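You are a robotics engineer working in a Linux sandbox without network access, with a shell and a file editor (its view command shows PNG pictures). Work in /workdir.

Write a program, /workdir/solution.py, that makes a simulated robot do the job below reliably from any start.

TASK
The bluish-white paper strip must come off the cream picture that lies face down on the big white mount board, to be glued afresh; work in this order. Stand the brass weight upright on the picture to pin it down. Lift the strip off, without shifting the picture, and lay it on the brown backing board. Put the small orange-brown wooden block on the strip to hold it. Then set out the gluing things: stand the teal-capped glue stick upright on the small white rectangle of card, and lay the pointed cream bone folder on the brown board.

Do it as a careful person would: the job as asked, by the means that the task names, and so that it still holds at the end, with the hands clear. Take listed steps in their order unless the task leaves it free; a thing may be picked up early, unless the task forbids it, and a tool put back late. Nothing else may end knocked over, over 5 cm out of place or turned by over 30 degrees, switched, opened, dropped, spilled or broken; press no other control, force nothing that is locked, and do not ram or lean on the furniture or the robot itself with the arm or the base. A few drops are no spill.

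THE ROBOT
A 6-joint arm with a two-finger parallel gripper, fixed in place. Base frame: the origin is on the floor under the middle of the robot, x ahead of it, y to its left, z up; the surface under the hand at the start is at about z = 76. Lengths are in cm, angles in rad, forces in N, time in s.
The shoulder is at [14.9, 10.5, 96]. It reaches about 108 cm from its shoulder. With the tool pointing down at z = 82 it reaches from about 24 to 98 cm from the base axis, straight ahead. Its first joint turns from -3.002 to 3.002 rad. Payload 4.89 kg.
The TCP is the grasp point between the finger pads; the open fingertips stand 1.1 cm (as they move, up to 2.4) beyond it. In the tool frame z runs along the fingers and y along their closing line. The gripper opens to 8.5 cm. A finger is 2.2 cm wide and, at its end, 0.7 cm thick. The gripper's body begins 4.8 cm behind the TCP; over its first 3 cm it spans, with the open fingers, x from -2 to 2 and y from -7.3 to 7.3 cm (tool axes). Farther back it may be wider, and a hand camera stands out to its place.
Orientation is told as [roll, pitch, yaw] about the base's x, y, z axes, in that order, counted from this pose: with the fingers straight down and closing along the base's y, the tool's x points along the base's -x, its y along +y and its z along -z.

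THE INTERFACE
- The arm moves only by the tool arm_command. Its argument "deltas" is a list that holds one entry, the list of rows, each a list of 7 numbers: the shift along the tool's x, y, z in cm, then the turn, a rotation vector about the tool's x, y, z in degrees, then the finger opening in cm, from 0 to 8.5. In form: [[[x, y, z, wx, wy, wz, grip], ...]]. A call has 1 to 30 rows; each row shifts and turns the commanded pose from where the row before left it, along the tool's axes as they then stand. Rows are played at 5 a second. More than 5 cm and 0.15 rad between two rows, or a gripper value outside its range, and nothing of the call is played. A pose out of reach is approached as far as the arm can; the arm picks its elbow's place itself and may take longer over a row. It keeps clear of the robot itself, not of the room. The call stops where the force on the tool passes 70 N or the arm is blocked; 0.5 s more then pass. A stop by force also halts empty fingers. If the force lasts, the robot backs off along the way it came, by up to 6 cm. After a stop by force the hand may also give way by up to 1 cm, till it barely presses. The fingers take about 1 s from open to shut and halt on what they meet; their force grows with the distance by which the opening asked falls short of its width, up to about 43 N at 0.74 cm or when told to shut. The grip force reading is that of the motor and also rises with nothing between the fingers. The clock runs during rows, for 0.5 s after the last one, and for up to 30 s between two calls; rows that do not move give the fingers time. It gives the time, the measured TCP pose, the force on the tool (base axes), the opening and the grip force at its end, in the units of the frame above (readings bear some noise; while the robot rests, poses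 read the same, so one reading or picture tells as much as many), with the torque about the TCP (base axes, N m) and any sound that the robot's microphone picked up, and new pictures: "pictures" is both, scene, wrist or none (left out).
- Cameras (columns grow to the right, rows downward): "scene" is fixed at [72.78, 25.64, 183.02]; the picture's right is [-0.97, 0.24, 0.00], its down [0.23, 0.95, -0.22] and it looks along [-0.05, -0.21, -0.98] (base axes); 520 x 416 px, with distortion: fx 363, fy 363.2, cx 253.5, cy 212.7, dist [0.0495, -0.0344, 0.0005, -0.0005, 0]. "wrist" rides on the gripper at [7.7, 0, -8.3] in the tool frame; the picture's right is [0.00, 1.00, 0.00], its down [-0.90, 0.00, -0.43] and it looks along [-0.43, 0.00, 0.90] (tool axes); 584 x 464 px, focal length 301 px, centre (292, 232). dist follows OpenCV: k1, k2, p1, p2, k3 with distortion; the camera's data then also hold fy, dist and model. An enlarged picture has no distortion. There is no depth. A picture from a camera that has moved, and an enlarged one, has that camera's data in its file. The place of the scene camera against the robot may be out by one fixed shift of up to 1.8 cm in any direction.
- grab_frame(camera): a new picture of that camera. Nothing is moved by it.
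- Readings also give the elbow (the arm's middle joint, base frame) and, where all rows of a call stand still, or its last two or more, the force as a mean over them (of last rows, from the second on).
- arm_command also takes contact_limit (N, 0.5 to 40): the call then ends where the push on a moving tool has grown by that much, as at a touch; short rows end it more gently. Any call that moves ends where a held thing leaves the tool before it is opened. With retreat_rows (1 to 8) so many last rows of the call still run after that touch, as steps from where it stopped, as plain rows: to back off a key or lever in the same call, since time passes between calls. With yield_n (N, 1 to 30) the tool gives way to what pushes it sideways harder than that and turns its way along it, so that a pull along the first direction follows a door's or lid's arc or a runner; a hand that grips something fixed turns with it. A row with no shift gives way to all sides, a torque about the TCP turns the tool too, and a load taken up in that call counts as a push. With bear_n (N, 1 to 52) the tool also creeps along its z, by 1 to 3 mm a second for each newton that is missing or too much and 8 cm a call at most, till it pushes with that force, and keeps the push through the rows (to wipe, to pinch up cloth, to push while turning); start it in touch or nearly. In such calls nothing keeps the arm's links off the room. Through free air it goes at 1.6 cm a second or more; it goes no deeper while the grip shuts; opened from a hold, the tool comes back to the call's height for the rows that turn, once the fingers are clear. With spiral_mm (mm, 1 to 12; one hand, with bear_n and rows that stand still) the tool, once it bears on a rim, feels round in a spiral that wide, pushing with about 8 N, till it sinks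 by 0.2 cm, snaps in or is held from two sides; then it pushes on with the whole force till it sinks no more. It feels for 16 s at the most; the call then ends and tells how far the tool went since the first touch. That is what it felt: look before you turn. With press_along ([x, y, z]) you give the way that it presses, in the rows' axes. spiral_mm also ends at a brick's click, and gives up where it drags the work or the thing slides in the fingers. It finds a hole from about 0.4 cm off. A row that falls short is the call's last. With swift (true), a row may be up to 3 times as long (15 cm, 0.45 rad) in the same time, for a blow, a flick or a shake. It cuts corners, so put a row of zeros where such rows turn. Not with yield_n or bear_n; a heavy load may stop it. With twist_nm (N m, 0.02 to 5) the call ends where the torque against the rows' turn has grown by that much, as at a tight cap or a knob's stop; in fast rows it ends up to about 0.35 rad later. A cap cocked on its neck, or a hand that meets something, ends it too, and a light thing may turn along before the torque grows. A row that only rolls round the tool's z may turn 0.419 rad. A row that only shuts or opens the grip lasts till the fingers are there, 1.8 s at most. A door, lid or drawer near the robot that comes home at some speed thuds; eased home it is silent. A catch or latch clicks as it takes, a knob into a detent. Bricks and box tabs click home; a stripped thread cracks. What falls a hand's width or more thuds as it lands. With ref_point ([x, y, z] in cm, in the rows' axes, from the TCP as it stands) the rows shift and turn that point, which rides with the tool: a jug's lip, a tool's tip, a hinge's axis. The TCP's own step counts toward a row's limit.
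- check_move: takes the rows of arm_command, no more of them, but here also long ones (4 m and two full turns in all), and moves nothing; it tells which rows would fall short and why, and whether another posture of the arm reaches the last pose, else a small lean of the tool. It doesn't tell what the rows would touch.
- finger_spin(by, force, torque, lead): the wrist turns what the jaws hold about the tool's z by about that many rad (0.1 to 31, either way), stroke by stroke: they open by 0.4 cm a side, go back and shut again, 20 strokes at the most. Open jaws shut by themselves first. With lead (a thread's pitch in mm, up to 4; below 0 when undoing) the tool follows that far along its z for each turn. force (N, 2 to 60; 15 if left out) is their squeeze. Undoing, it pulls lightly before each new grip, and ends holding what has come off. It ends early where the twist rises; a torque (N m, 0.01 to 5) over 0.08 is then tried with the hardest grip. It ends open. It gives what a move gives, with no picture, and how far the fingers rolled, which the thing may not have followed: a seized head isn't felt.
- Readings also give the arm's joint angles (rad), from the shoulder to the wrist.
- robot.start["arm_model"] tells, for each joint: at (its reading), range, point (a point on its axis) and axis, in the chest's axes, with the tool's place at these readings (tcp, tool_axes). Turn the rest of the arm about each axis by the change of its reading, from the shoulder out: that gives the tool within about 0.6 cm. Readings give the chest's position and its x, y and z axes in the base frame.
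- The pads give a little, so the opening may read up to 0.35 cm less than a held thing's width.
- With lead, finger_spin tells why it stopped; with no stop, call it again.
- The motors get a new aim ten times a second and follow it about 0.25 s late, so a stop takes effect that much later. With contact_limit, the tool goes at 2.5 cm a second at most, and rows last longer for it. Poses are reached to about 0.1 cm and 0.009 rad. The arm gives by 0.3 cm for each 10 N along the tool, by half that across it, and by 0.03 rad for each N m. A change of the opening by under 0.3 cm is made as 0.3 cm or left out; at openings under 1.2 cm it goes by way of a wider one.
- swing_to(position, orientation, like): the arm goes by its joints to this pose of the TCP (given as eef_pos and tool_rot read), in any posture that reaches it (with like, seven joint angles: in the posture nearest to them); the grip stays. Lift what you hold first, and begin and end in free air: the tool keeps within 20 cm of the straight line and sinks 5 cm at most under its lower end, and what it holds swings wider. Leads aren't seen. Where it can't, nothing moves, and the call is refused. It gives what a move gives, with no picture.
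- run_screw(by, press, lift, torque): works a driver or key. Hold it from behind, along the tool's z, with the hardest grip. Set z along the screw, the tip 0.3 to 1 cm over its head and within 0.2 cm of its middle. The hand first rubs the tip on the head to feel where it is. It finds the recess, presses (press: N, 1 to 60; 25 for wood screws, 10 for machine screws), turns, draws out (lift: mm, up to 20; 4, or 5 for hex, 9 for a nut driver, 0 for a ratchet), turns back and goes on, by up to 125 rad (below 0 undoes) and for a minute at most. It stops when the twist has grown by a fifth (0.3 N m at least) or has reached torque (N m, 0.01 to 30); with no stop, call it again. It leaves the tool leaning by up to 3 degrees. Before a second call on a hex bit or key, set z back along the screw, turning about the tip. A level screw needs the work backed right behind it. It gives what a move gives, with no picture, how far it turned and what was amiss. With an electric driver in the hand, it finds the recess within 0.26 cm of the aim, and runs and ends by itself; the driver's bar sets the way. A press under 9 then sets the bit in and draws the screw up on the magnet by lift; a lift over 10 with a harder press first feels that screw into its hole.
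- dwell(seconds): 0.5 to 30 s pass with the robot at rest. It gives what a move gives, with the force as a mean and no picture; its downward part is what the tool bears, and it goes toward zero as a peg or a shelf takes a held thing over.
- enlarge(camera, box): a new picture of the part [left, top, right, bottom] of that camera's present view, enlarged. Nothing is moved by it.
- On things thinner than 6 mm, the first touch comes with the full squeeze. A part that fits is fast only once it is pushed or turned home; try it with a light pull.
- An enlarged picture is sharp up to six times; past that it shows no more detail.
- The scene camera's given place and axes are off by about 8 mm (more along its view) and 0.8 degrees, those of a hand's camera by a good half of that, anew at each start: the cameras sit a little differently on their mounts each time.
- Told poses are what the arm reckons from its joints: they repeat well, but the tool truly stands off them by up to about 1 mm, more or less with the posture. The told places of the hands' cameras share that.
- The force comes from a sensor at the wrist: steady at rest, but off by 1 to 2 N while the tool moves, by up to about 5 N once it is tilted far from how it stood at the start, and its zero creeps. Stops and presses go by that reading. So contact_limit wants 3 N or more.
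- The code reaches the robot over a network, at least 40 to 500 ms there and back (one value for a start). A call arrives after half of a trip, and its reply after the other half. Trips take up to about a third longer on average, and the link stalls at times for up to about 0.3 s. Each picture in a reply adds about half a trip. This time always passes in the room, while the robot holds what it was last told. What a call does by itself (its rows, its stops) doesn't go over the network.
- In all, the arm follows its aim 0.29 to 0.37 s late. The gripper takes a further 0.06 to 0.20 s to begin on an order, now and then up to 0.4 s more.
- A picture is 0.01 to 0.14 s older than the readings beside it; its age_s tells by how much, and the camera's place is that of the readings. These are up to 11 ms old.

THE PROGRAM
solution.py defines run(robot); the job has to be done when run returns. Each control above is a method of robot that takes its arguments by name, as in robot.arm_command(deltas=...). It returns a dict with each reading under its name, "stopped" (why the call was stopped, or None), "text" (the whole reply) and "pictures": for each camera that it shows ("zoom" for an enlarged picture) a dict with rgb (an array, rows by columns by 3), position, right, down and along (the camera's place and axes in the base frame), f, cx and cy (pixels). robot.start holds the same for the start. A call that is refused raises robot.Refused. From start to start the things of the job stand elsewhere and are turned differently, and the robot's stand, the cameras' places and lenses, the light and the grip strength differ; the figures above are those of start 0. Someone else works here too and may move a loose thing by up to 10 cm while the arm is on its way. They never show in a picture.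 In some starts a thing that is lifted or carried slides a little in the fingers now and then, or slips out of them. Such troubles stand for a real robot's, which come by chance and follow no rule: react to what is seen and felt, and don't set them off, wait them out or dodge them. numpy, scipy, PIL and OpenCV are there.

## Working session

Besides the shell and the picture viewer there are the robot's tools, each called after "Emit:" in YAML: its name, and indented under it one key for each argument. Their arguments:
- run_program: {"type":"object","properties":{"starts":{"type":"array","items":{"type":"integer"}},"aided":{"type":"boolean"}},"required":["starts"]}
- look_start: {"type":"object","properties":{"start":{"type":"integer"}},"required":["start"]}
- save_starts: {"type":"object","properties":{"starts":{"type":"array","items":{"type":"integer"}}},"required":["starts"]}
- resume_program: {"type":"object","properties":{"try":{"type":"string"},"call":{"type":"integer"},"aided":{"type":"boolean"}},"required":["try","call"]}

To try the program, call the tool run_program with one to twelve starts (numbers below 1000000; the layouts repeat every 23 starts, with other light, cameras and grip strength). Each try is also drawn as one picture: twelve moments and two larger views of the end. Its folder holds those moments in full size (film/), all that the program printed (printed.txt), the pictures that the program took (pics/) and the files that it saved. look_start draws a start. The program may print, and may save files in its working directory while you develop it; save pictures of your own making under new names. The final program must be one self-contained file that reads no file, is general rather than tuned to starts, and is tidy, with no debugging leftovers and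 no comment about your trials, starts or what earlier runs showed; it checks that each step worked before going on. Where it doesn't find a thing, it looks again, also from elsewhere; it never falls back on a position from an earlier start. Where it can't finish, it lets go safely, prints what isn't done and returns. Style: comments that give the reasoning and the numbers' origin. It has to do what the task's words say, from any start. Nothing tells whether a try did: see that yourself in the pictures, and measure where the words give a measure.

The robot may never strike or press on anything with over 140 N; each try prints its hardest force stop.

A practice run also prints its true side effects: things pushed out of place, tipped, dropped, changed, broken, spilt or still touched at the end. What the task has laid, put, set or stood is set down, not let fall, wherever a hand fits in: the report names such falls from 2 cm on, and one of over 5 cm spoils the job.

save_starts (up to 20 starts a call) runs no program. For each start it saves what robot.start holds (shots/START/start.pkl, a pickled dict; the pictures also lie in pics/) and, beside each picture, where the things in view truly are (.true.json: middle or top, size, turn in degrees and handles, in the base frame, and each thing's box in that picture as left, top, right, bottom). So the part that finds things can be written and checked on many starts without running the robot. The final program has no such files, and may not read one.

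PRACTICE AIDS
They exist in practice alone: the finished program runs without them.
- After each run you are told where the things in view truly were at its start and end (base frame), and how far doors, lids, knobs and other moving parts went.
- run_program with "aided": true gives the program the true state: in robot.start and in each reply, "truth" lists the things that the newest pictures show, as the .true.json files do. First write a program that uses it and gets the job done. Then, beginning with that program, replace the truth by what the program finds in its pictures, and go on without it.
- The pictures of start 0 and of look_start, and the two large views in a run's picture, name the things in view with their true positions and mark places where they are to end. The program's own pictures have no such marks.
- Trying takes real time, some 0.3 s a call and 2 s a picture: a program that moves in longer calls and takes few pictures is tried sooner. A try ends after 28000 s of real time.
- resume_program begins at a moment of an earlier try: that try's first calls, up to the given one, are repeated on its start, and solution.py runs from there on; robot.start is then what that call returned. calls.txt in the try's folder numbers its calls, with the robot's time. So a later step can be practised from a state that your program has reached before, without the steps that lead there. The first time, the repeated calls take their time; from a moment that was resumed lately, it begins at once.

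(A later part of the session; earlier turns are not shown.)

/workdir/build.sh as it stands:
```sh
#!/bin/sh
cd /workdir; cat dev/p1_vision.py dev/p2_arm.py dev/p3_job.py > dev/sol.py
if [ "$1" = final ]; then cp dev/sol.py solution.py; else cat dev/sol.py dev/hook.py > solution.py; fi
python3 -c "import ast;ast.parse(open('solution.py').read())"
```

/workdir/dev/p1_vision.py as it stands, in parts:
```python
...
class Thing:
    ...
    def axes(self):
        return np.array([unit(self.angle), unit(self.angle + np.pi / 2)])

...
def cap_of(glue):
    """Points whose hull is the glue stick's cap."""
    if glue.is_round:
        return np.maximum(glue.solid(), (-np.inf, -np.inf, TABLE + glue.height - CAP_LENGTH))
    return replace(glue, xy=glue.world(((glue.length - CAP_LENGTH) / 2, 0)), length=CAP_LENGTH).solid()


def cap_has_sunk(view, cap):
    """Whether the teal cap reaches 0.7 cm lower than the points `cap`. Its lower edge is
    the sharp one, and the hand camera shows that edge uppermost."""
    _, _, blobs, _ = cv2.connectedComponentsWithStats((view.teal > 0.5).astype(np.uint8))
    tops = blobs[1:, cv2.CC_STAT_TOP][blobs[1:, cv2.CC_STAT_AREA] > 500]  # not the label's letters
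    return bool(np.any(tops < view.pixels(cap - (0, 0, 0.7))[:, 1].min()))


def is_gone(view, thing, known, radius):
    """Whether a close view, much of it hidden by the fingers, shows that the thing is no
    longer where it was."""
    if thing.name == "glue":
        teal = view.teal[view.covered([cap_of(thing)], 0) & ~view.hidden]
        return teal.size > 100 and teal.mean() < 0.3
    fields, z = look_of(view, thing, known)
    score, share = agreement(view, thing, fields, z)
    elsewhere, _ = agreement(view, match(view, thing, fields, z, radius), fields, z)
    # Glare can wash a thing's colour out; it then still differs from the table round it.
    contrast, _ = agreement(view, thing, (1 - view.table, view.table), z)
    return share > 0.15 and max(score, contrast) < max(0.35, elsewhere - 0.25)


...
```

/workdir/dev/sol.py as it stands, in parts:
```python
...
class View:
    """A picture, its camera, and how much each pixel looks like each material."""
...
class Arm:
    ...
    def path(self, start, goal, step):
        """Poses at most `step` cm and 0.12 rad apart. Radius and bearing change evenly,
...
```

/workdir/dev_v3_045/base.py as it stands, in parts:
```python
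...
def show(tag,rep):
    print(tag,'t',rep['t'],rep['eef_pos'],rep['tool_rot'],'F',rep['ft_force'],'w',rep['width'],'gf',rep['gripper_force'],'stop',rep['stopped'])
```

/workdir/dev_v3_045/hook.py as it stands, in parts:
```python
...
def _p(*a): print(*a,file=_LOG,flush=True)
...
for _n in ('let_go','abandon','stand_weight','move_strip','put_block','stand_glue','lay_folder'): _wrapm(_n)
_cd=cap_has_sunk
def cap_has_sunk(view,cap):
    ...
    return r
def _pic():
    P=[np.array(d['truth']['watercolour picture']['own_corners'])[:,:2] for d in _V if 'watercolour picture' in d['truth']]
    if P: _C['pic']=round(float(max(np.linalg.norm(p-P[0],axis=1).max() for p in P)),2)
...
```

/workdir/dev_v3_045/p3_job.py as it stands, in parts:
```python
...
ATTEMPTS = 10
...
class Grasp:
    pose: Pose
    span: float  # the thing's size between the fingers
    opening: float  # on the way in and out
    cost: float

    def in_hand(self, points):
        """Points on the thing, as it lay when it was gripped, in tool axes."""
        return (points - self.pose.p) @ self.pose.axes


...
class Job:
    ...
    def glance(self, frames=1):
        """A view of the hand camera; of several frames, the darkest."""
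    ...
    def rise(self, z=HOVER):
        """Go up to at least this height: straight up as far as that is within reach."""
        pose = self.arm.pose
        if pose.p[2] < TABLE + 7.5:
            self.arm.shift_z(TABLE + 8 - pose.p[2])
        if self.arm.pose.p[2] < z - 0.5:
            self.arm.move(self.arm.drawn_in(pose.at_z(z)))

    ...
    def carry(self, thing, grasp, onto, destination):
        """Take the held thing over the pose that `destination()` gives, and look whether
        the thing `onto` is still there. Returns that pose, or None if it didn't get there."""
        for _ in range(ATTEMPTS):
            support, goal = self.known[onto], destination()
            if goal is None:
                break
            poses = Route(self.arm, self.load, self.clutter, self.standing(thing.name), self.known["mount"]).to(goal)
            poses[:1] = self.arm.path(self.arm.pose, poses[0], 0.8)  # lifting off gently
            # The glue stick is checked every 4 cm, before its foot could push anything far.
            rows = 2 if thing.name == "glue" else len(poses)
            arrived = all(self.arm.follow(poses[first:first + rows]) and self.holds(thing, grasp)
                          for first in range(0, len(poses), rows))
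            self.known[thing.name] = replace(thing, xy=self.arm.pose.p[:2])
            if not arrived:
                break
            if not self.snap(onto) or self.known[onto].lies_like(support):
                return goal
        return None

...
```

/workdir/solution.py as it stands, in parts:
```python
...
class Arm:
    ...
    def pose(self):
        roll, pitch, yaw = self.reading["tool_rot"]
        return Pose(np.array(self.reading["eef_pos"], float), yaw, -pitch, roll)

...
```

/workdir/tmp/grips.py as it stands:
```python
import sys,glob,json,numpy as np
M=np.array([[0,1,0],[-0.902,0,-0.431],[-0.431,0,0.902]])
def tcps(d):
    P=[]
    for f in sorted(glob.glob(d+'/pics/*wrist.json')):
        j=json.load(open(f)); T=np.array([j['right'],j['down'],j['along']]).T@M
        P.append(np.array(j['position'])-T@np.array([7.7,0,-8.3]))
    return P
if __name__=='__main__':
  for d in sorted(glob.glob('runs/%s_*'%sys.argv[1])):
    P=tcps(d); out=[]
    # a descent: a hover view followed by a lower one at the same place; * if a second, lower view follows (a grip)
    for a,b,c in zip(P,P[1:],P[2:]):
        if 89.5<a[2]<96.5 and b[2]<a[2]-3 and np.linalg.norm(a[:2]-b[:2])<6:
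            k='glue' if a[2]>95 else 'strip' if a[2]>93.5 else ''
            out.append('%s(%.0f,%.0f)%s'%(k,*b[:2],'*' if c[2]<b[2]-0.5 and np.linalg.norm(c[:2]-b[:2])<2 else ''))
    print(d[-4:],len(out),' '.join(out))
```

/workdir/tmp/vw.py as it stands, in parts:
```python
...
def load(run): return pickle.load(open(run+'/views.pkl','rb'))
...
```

View /workdir/tmp/g2004.png

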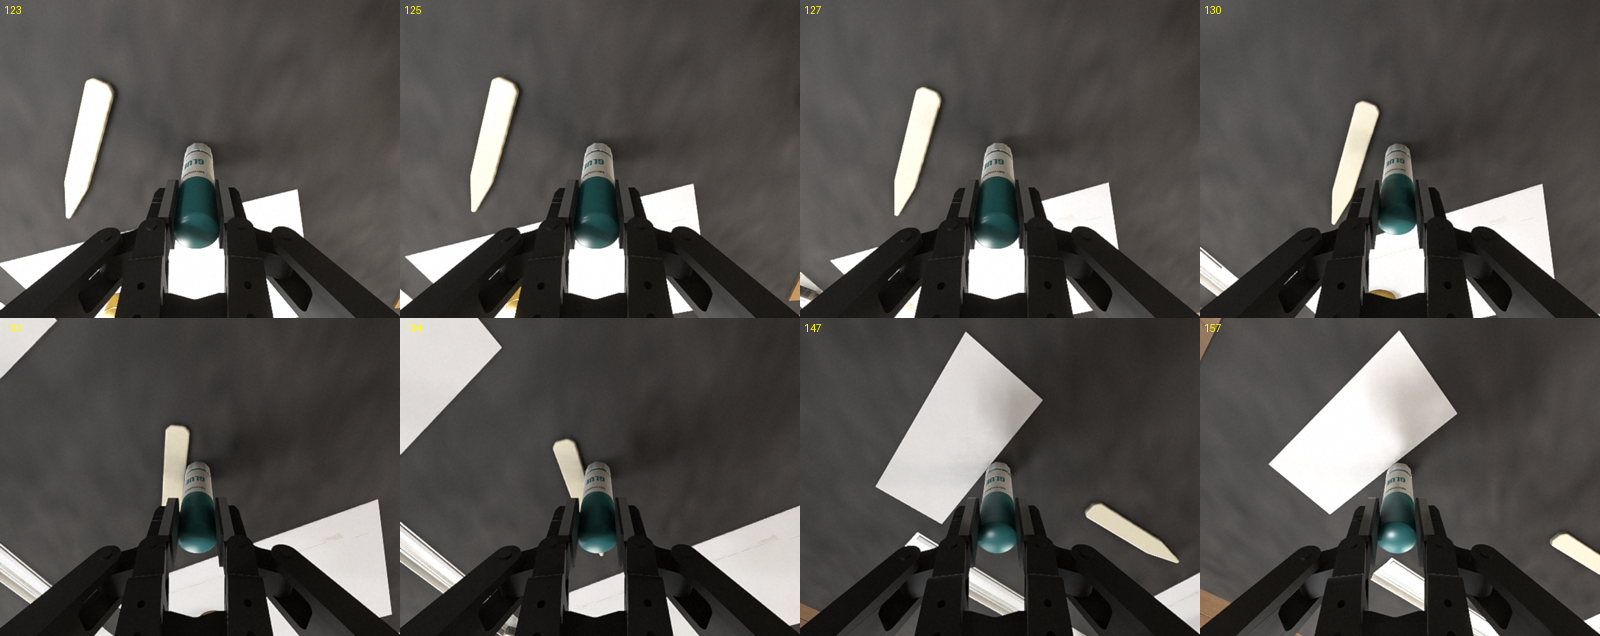

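```bash
cd /workdir && cat > tmp/capdata.py <<'E'
import sys,glob,json,pickle,numpy as np,cv2
sys.path.insert(0,'tmp'); sys.path.insert(0,'dev')
from grips import tcps
import sol as s
from PIL import Image
def pic(f):
    j=json.load(open(f)); j['rgb']=np.array(Image.open(f[:-4]+'png').convert('RGB')); return j
out={}
for d in sum([sorted(glob.glob('runs/%s_*'%r)) for r in sys.argv[1:]],[]):
    F=sorted(glob.glob(d+'/pics/*wrist.json')); P=tcps(d)
    col=np.median([s.View(pic(f),np.zeros(6)).table_colour for f in F[1:4]],axis=0)
    seqs=[]; i=0
    while i<len(P)-3:
        a,b,c,e=P[i:i+4]
        if 95<a[2]<96.5 and 88<b[2]<90 and 83.5<c[2]<85.2 and abs(e[2]-c[2])<0.2:
            k=i+3; seq=[]
            while k<len(P) and P[k][2]<93: seq.append(F[k]); k+=1
            seqs.append(seq); i=k
        else: i+=1
    out[d]=(col,seqs)
pickle.dump(out,open('tmp/capseq.pkl','wb')); print(len(out),sum(len(q) for _,S in out.values() for q in S))
E
python3 tmp/capdata.py 040 045 046 047 051 052 && cat > tmp/capshow.py <<'E'
import sys,json,pickle,numpy as np,cv2
sys.path.insert(0,'dev'); import sol as s
from PIL import Image
def pic(f):
    j=json.load(open(f)); j['rgb']=np.array(Image.open(f[:-4]+'png').convert('RGB')); return j
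R={}
for d,(col,seqs) in pickle.load(open('tmp/capseq.pkl','rb')).items():
    for n,seq in enumerate(seqs):
        r=[]
        for f in seq:
            v=s.View(pic(f),np.zeros(6),(),col)
            _,_,b,_=cv2.connectedComponentsWithStats((v.teal>0.5).astype(np.uint8)); b=b[1:][b[1:,4]>500]
            r.append((b[:,1].min(),(b[:,1]+b[:,3]).max(),b[:,4].sum()) if len(b) else (0,0,0))
        R[d,n]=np.array(r)
pickle.dump(R,open('tmp/caprows.pkl','wb'))
for (d,n),r in R.items():
    dt,db=r[:,0]-r[0,0],r[:,1]-r[0,1]
    if np.abs(dt).max()>3 or np.abs(db).max()>3: print(d[5:].replace('_start','/'),n,r[0,:2],'top',*dt[1:14],'| bot',*db[1:14])
print(len(R))
E
python3 tmp/capshow.py
```

```text
56 686
040/0 0 [259 367] top 0 0 0 0 0 0 0 0 0 0 | bot 0 -1 -2 -3 -5 -9 -17 -18 -16 -18
040/23 0 [263 371] top 0 0 0 0 0 1 1 1 1 1 | bot 1 0 0 -1 -4 -8 -1 1 0 1
040/43 0 [271 398] top 0 0 0 0 0 0 0 0 0 0 -1 -1 0 | bot 1 0 -1 0 0 -13 -15 -13 -12 -26 -27 -28 -11
040/46 0 [266 382] top 0 0 0 0 0 1 1 1 1 1 | bot -1 -1 -2 -11 -10 -12 -13 -15 -15 -16
040/7 0 [263 380] top 0 0 0 0 1 2 1 1 1 | bot 0 0 -1 -4 -3 1 1 1 -1
045/102 0 [279 398] top -14 | bot -26
045/103 0 [264 385] top 0 0 0 0 0 0 0 0 0 0 1 0 0 | bot 0 0 0 -1 -1 -1 -1 -1 -1 -1 -1 -2 -4
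045/104 0 [271 392] top 0 0 0 0 0 0 0 0 0 0 | bot -1 0 0 1 0 -3 -8 -9 -9 -10
045/105 0 [271 391] top 0 0 0 0 0 0 0 0 0 0 0 0 0 | bot 0 0 0 0 0 0 0 0 -1 -10 -15 -15 -15
045/107 0 [252 358] top 0 0 0 0 0 0 0 0 0 0 0 1 1 | bot 0 0 0 0 2 3 5 4 4 4 4 4 4
045/108 0 [271 385] top 0 0 0 0 0 1 2 2 2 2 | bot 0 0 -1 -2 -4 -1 0 1 1 0
045/109 0 [261 376] top 0 0 0 0 0 0 0 0 1 1 1 | bot 0 1 -12 -9 -7 -6 -9 -10 2 2 4
045/110 0 [262 374] top 0 0 0 0 0 0 1 0 0 0 | bot -10 -10 -10 -10 -9 -10 -2 -1 -2 -1
046/1009 0 [251 356] top -12 | bot -22
046/1009 1 [255 362] top 0 0 0 0 0 0 0 0 0 1 1 1 1 | bot 0 0 0 0 0 0 0 -1 -4 -7 -8 -9 -8
046/1012 0 [263 375] top 0 0 0 0 0 0 0 0 0 0 | bot 0 0 0 -1 -3 -6 -12 -15 -15 -17
046/1013 0 [254 367] top 0 0 0 0 0 1 1 1 1 | bot 0 0 0 -3 -6 -11 -14 -13 -12
046/1014 0 [271 395] top -13 | bot -26
046/1014 1 [268 392] top 0 -23 | bot 0 -44
046/1014 2 [272 397] top 0 0 0 0 0 0 0 0 0 | bot 0 -1 -3 -9 -11 -16 -16 -16 -17
046/1015 0 [260 372] top 0 0 0 0 0 0 0 1 2 1 1 1 1 | bot -9 -9 -10 -11 -10 -9 -8 -7 -7 5 5 5 5
046/1016 0 [258 363] top 0 0 0 0 0 0 0 0 0 0 0 0 0 | bot 1 1 4 4 5 4 3 4 4 4 4 4 4
046/1018 0 [268 387] top 0 0 0 0 0 0 0 0 -2 -2 -2 | bot 0 1 0 1 0 -1 -1 0 -4 -4 -4
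046/1019 0 [269 381] top 0 0 0 1 1 2 1 1 1 | bot 0 0 0 -7 -7 -8 2 2 1
047/1014 0 [269 393] top 0 0 0 0 0 0 0 0 0 0 | bot 0 0 -3 -9 -11 -15 -17 -17 -17 -17
051/2012 0 [272 380] top 0 0 0 0 0 0 0 0 0 1 1 1 1 | bot 0 0 -1 -2 -1 -2 -2 -1 -1 -2 -2 -3 -4
051/2013 0 [259 379] top 0 0 -6 -6 -6 -6 -6 -6 -6 -6 | bot -2 -2 -12 -12 -13 -12 -14 -15 -15 -15
051/2014 0 [266 374] top -7 -7 -7 -7 -7 -7 -7 -7 -7 -7 -6 -7 -7 | bot -13 -13 -13 -14 -14 -14 -14 -14 -14 -15 -17 -19 -20
051/2016 0 [257 377] top 0 0 -1 -1 -1 -4 -4 -4 -4 -4 -4 -3 -3 | bot -1 0 -1 -1 -2 -7 -6 -6 -6 -5 -5 -5 -5
051/2017 0 [258 370] top 0 0 0 0 0 0 1 0 0 0 | bot 0 0 -1 -4 -6 -16 -14 -14 -11 -13
051/2018 0 [264 379] top 0 0 -5 -5 -5 -5 -5 -5 -4 -4 -4 | bot 0 -1 -11 -13 -16 -12 -10 -10 -11 -11 -9
051/2019 0 [280 392] top 0 0 0 0 1 1 1 0 1 1 | bot 0 0 0 2 3 3 4 3 4 4
052/2001 0 [263 372] top 0 0 0 0 0 0 0 0 0 0 | bot 0 1 -2 -3 -4 -8 -13 -17 -15 -17
052/2002 0 [267 379] top 0 0 0 0 0 0 1 1 1 | bot -1 -1 -3 -6 -11 -14 -14 -14 -12
052/2003 0 [261 371] top 0 0 0 0 0 0 0 0 0 0 | bot 0 0 0 -2 -3 -2 -7 -9 -11 -9
052/2004 0 [258 362] top 0 0 -4 -4 -4 -4 -4 -4 -3 -3 -3 -3 -3 | bot 0 0 -20 -20 -21 -22 -21 -20 -19 -19 -18 -18 -18
052/2008 0 [256 362] top 0 0 0 0 2 5 2 1 2 | bot 0 -1 0 -1 -2 0 1 1 -1
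052/2009 0 [270 391] top 0 0 -27 | bot 0 0 -47
052/2009 1 [268 390] top -3 -3 -3 -6 -6 -6 -5 -5 | bot -7 -7 -6 -13 -14 -13 -14 -13
052/2021 0 [278 394] top 0 0 0 1 1 1 0 0 1 1 1 1 1 | bot 0 1 0 1 0 1 -1 -6 -9 -8 -8 -7 -8
61
```

```bash
cd /workdir && cat > tmp/capcrop.py <<'E'
import sys,json,pickle,numpy as np,cv2
sys.path.insert(0,'dev'); import sol as s
from PIL import Image,ImageDraw
def pic(f):
    j=json.load(open(f)); j['rgb']=np.array(Image.open(f[:-4]+'png').convert('RGB')); return j
D=pickle.load(open('tmp/capseq.pkl','rb'))
items=[a.split(':') for a in sys.argv[1:]]
W=Image.new('RGB',(len(items)*160,440))
for i,(r,st,n,k) in enumerate(items):
    col,seqs=D['runs/%s_start%s'%(r,st)]; p=pic(seqs[int(n)][int(k)]); v=s.View(p,np.zeros(6),(),col)
    im=(255*(p['rgb']/255.)**0.6).astype(np.uint8)[190:410,252:332]; im=cv2.resize(im,None,fx=2,fy=2,interpolation=cv2.INTER_CUBIC)
    m=cv2.resize((v.teal>0.5).astype(np.uint8)[190:410,252:332],None,fx=2,fy=2,interpolation=cv2.INTER_NEAREST)
    im[m>cv2.erode(m,None)]=(255,0,0)
    I=Image.fromarray(im); ImageDraw.Draw(I).text((2,2),':'.join([st,n,k]),fill='yellow'); W.paste(I,(i*160,0))
W.save('tmp/capcrop.png')
E
python3 tmp/capcrop.py 052:2004:0:0 052:2004:0:2 052:2004:0:3 052:2004:0:11 046:1009:0:0 046:1009:0:1 052:2009:0:0 052:2009:0:3
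```

```text
(no output)
```

View /workdir/tmp/capcrop.png

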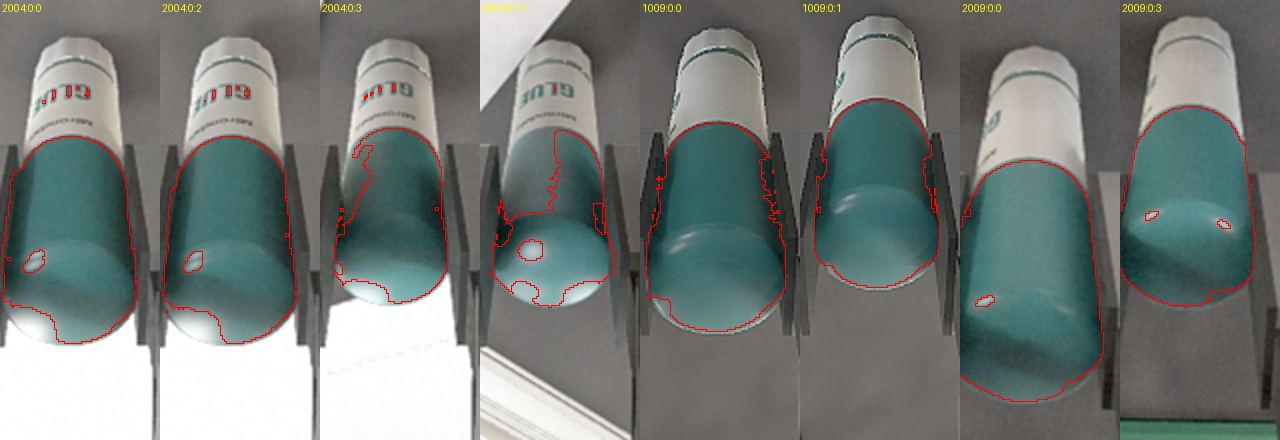

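```bash
cd /workdir && cat > tmp/capw.py <<'E'
import sys,json,pickle,numpy as np,cv2
sys.path.insert(0,'dev'); import sol as s
from PIL import Image
def pic(f):
    j=json.load(open(f)); j['rgb']=np.array(Image.open(f[:-4]+'png').convert('RGB')); return j
R={}
for d,(col,seqs) in pickle.load(open('tmp/capseq.pkl','rb')).items():
    for n,seq in enumerate(seqs):
        r=[]
        for f in seq:
            v=s.View(pic(f),np.zeros(6),(),col)
            _,_,b,_=cv2.connectedComponentsWithStats((v.teal>0.5).astype(np.uint8)); b=b[1:][b[1:,4]>500]
            r.append((b[:,1].min(),(b[:,1]+b[:,3]).max(),(b[:,0]+b[:,2]).max()-b[:,0].min()) if len(b) else (0,0,0))
        R[d,n]=np.array(r)
pickle.dump(R,open('tmp/caprows.pkl','wb'))
ok=[]
for (d,n),r in R.items():
    w=100*(r[:,2]/r[0,2]-1); dt=r[:,0]-r[0,0]
    if w.min()<-4 or dt.min()<-3: print(d[5:].replace('_start','/'),n,'w0',r[0,2],'top',dt.min(),'w%',*np.round(w[1:12]).astype(int))
    else: ok.append(round(w.min()))
print(sorted(ok), 'w0 range',min(r[0,2] for r in R.values()),max(r[0,2] for r in R.values()))
E
python3 tmp/capw.py
```

```text
040/43 0 w0 84 top -1 w% -1 -1 -1 -1 0 -1 -2 -6 -11 -13 -13
040/7 0 w0 73 top 0 w% 0 0 0 -4 3 4 5 5 5
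045/102 0 w0 73 top -14 w% -11
045/103 0 w0 80 top 0 w% 1 1 0 -3 -3 -3 -3 -3 -4 -5 -7
045/105 0 w0 78 top 0 w% 1 -1 0 -1 -1 -1 0 -1 -1 1 -8
045/108 0 w0 73 top 0 w% 0 1 0 -1 -4 -1 -3 -1 1 -1
045/109 0 w0 80 top 0 w% -1 0 0 -4 -9 4 1 -1 0 0 0
045/110 0 w0 75 top 0 w% -5 -3 -3 -3 -7 -9 0 1 0 -3
046/1009 0 w0 70 top -12 w% -10
046/1014 0 w0 79 top -13 w% -9
046/1014 1 w0 80 top -23 w% 0 -14
046/1017 0 w0 80 top 0 w% 0 -3 -1 -5 -9 -9 -10
046/1019 0 w0 72 top 0 w% 0 -1 -1 -4 -1 -4 -3 -3 -3
051/2013 0 w0 78 top -6 w% 1 0 -5 -5 -8 -6 -6 -4 -4 -5
051/2014 0 w0 70 top -7 w% -6 -6 -6 -6 -6 -6 -6 -6 -7 -4 -6
051/2016 0 w0 83 top -4 w% 0 -1 -1 -1 -1 -5 -5 -5 -5 -5 -5
051/2017 0 w0 77 top 0 w% 0 -1 1 1 -5 -3 -3 -1 -1 -1
051/2018 0 w0 76 top -5 w% -3 -4 -7 -5 -5 -3 -5 -5 -4 -4 -4
052/2004 0 w0 68 top -4 w% 0 0 -16 -15 -15 -15 -12 -12 -7 -12 -7
052/2008 0 w0 70 top 0 w% 0 -1 -4 -9 -7 -9 -4 -3 -4
052/2009 0 w0 79 top -27 w% 0 1 -13
052/2009 1 w0 78 top -6 w% -1 -3 -3 -4 -5 -5 -5 -5
[-4, -3, -3, -3, -3, -3, -3, -3, -3, -2, -1, -1, -1, -1, -1, -1, -1, -1, -1, -1, -1, -1, -1, -1, -1, -1, -1, -1, -1, -1, 0, 0, 0, 0, 0, 0, 0, 0, 0] w0 range 66 85
```

```bash
cd /workdir && python3 - <<'E'
def sub(p,old,new):
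    s=open(p).read(); assert s.count(old)==1,(p,old); open(p,'w').write(s.replace(old,new))
V,J,H='dev/p1_vision.py','dev/p3_job.py','dev/hook.py'
s=open(V).read(); a=s.index('def cap_has_sunk'); b=s.index('def is_gone')
s=s[:a]+'''def held_cap(view):
    """The held glue stick's cap in the hand camera: the row of its lower edge, which that
    camera shows uppermost, and its width, both in px. None if it doesn't show."""
    _, _, blobs, _ = cv2.connectedComponentsWithStats((view.teal > 0.5).astype(np.uint8))
    left, top, width, _, area = blobs[1:].T
    cap = area > 500  # not the label's letters
    return (top[cap].min(), (left + width)[cap].max() - left[cap].min()) if cap.any() else None


def has_slid(gripped, now):
    """Whether the cap is 0.7 cm lower in the fingers than when it was gripped. By the
    camera's geometry that raises its edge by 8 px. If it has also shifted away from the
    camera, the edge moves less, but the cap looks over 8 % narrower. Glare alone can take
    13 % off the width, but leaves the edge within 2 px."""
    rise, shrink = gripped[0] - now[0], 1 - now[1] / gripped[1]
    return rise >= 8 or shrink > (0.08 if abs(rise) > 2 else 0.135)


'''+s[b:]
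open(V,'w').write(s)
sub(J,'''    cost: float

    def in_hand''','''    cost: float
    cap: tuple = None  # for the glue stick, held_cap() just after the grip

    def in_hand''')
sub(J,'''        pose = self.arm.pose
        return not cap_has_sunk(self.glance(), pose.p + grasp.in_hand(cap_of(thing)) @ pose.axes.T)
''','''        cap = held_cap(self.glance())
        grasp.cap = grasp.cap or cap
        return not (cap and has_slid(grasp.cap, cap))
''')
sub(J,'''        the thing `onto` is still there. Returns that pose, or None if it didn't get there."""
        for _ in range(ATTEMPTS):
''','''        the thing `onto` is still there. Returns that pose, or None if it didn't get there."""
        # A support that has moved is followed, but not with the glue stick, whose foot may
        # be what pushed it.
        for _ in range(1 if thing.name == "glue" else 3):
''')
s=open(H).read(); a=s.index('_cd=cap_has_sunk'); b=s.index('def _pic')
s=s[:a]+'''_cd=has_slid
def has_slid(a,b):
    r=_cd(a,b)
    if r: _p('  view',len(_V)-1,'slid',a,b); _E.append('v%d slid %d,%d>%d,%d'%(len(_V)-1,*a,*b))
    else: _V[-1]['picture']=None
    return r
'''+s[b:]
open(H,'w').write(s)
E
./build.sh final && grep -n "cap_has_sunk\|cap_of\|in_hand" solution.py; python3 - <<'E'
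import sys,json,pickle,numpy as np
sys.path.insert(0,'dev'); import sol as s
from PIL import Image
def pic(f):
    j=json.load(open(f)); j['rgb']=np.array(Image.open(f[:-4]+'png').convert('RGB')); return j
n=0
for d,(col,seqs) in pickle.load(open('tmp/capseq.pkl','rb')).items():
    for k,seq in enumerate(seqs):
        c=[s.held_cap(s.View(pic(f),np.zeros(6),(),col)) for f in seq]; n+=1
        hit=[i for i,x in enumerate(c) if x and s.has_slid(c[0],x)]
        if hit or None in c: print(d[5:],k,'first at frame',hit[:1],'of',len(c),[tuple(map(int,x)) for x in (c[0],c[hit[0]])])
print(n,'carries')
E
```

```text
460:def cap_of(glue):
489:        teal = view.teal[view.covered([cap_of(thing)], 0) & ~view.hidden]
823:    def in_hand(self, points):
1136:        self.held, self.load = thing.name, grasp.in_hand(thing.solid())
040_start43 0 first at frame [12] of 14 [(271, 84), (270, 72)]
045_start102 0 first at frame [1] of 2 [(279, 73), (265, 65)]
046_start1009 0 first at frame [1] of 2 [(251, 70), (239, 63)]
046_start1014 0 first at frame [1] of 2 [(271, 79), (258, 72)]
046_start1014 1 first at frame [2] of 3 [(268, 80), (245, 69)]
052_start2004 0 first at frame [3] of 33 [(258, 68), (254, 57)]
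052_start2008 0 first at frame [6] of 10 [(256, 70), (261, 64)]
052_start2009 0 first at frame [3] of 4 [(270, 79), (243, 69)]
61 carries
```

```bash
cd /workdir && python3 - <<'E'
p='dev/p1_vision.py'; s=open(p).read()
for old,new in (("13 % off the width, but leaves the edge within 2 px.","14 % off the width, but doesn't raise the edge by over 2 px."),
                ("shrink > (0.08 if abs(rise) > 2 else 0.135)","shrink > (0.08 if rise > 2 else 0.15)")):
    assert s.count(old)==1; s=s.replace(old,new)
open(p,'w').write(s)
E
./build.sh final && python3 - <<'E'
import sys,pickle
sys.path.insert(0,'dev'); import sol as s
for (d,n),r in pickle.load(open('tmp/caprows.pkl','rb')).items():
    hit=[i for i,x in enumerate(r) if s.has_slid(r[0,[0,2]],x[[0,2]])]
    if hit: print(d[5:],n,hit[0])
E
md5sum solution.py; sed -n 466,486p solution.py
```

```text
045_start102 0 1
046_start1009 0 1
046_start1014 0 1
046_start1014 1 2
052_start2004 0 3
052_start2009 0 3
923b441bfb2513bd13f15fe0495fb9c9  solution.py

def held_cap(view):
    """The held glue stick's cap in the hand camera: the row of its lower edge, which that
    camera shows uppermost, and its width, both in px. None if it doesn't show."""
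    _, _, blobs, _ = cv2.connectedComponentsWithStats((view.teal > 0.5).astype(np.uint8))
    left, top, width, _, area = blobs[1:].T
    cap = area > 500  # not the label's letters
    return (top[cap].min(), (left + width)[cap].max() - left[cap].min()) if cap.any() else None


def has_slid(gripped, now):
    """Whether the cap is 0.7 cm lower in the fingers than when it was gripped. By the
    camera's geometry that raises its edge by 8 px. If it has also shifted away from the
    camera, the edge moves less, but the cap looks over 8 % narrower. Glare alone can take
    14 % off the width, but doesn't raise the edge by over 2 px."""
    rise, shrink = gripped[0] - now[0], 1 - now[1] / gripped[1]
    return rise >= 8 or shrink > (0.08 if rise > 2 else 0.15)


def is_gone(view, thing, known, radius):
    """Whether a close view, much of it hidden by the fingers, shows that the thing is no
```

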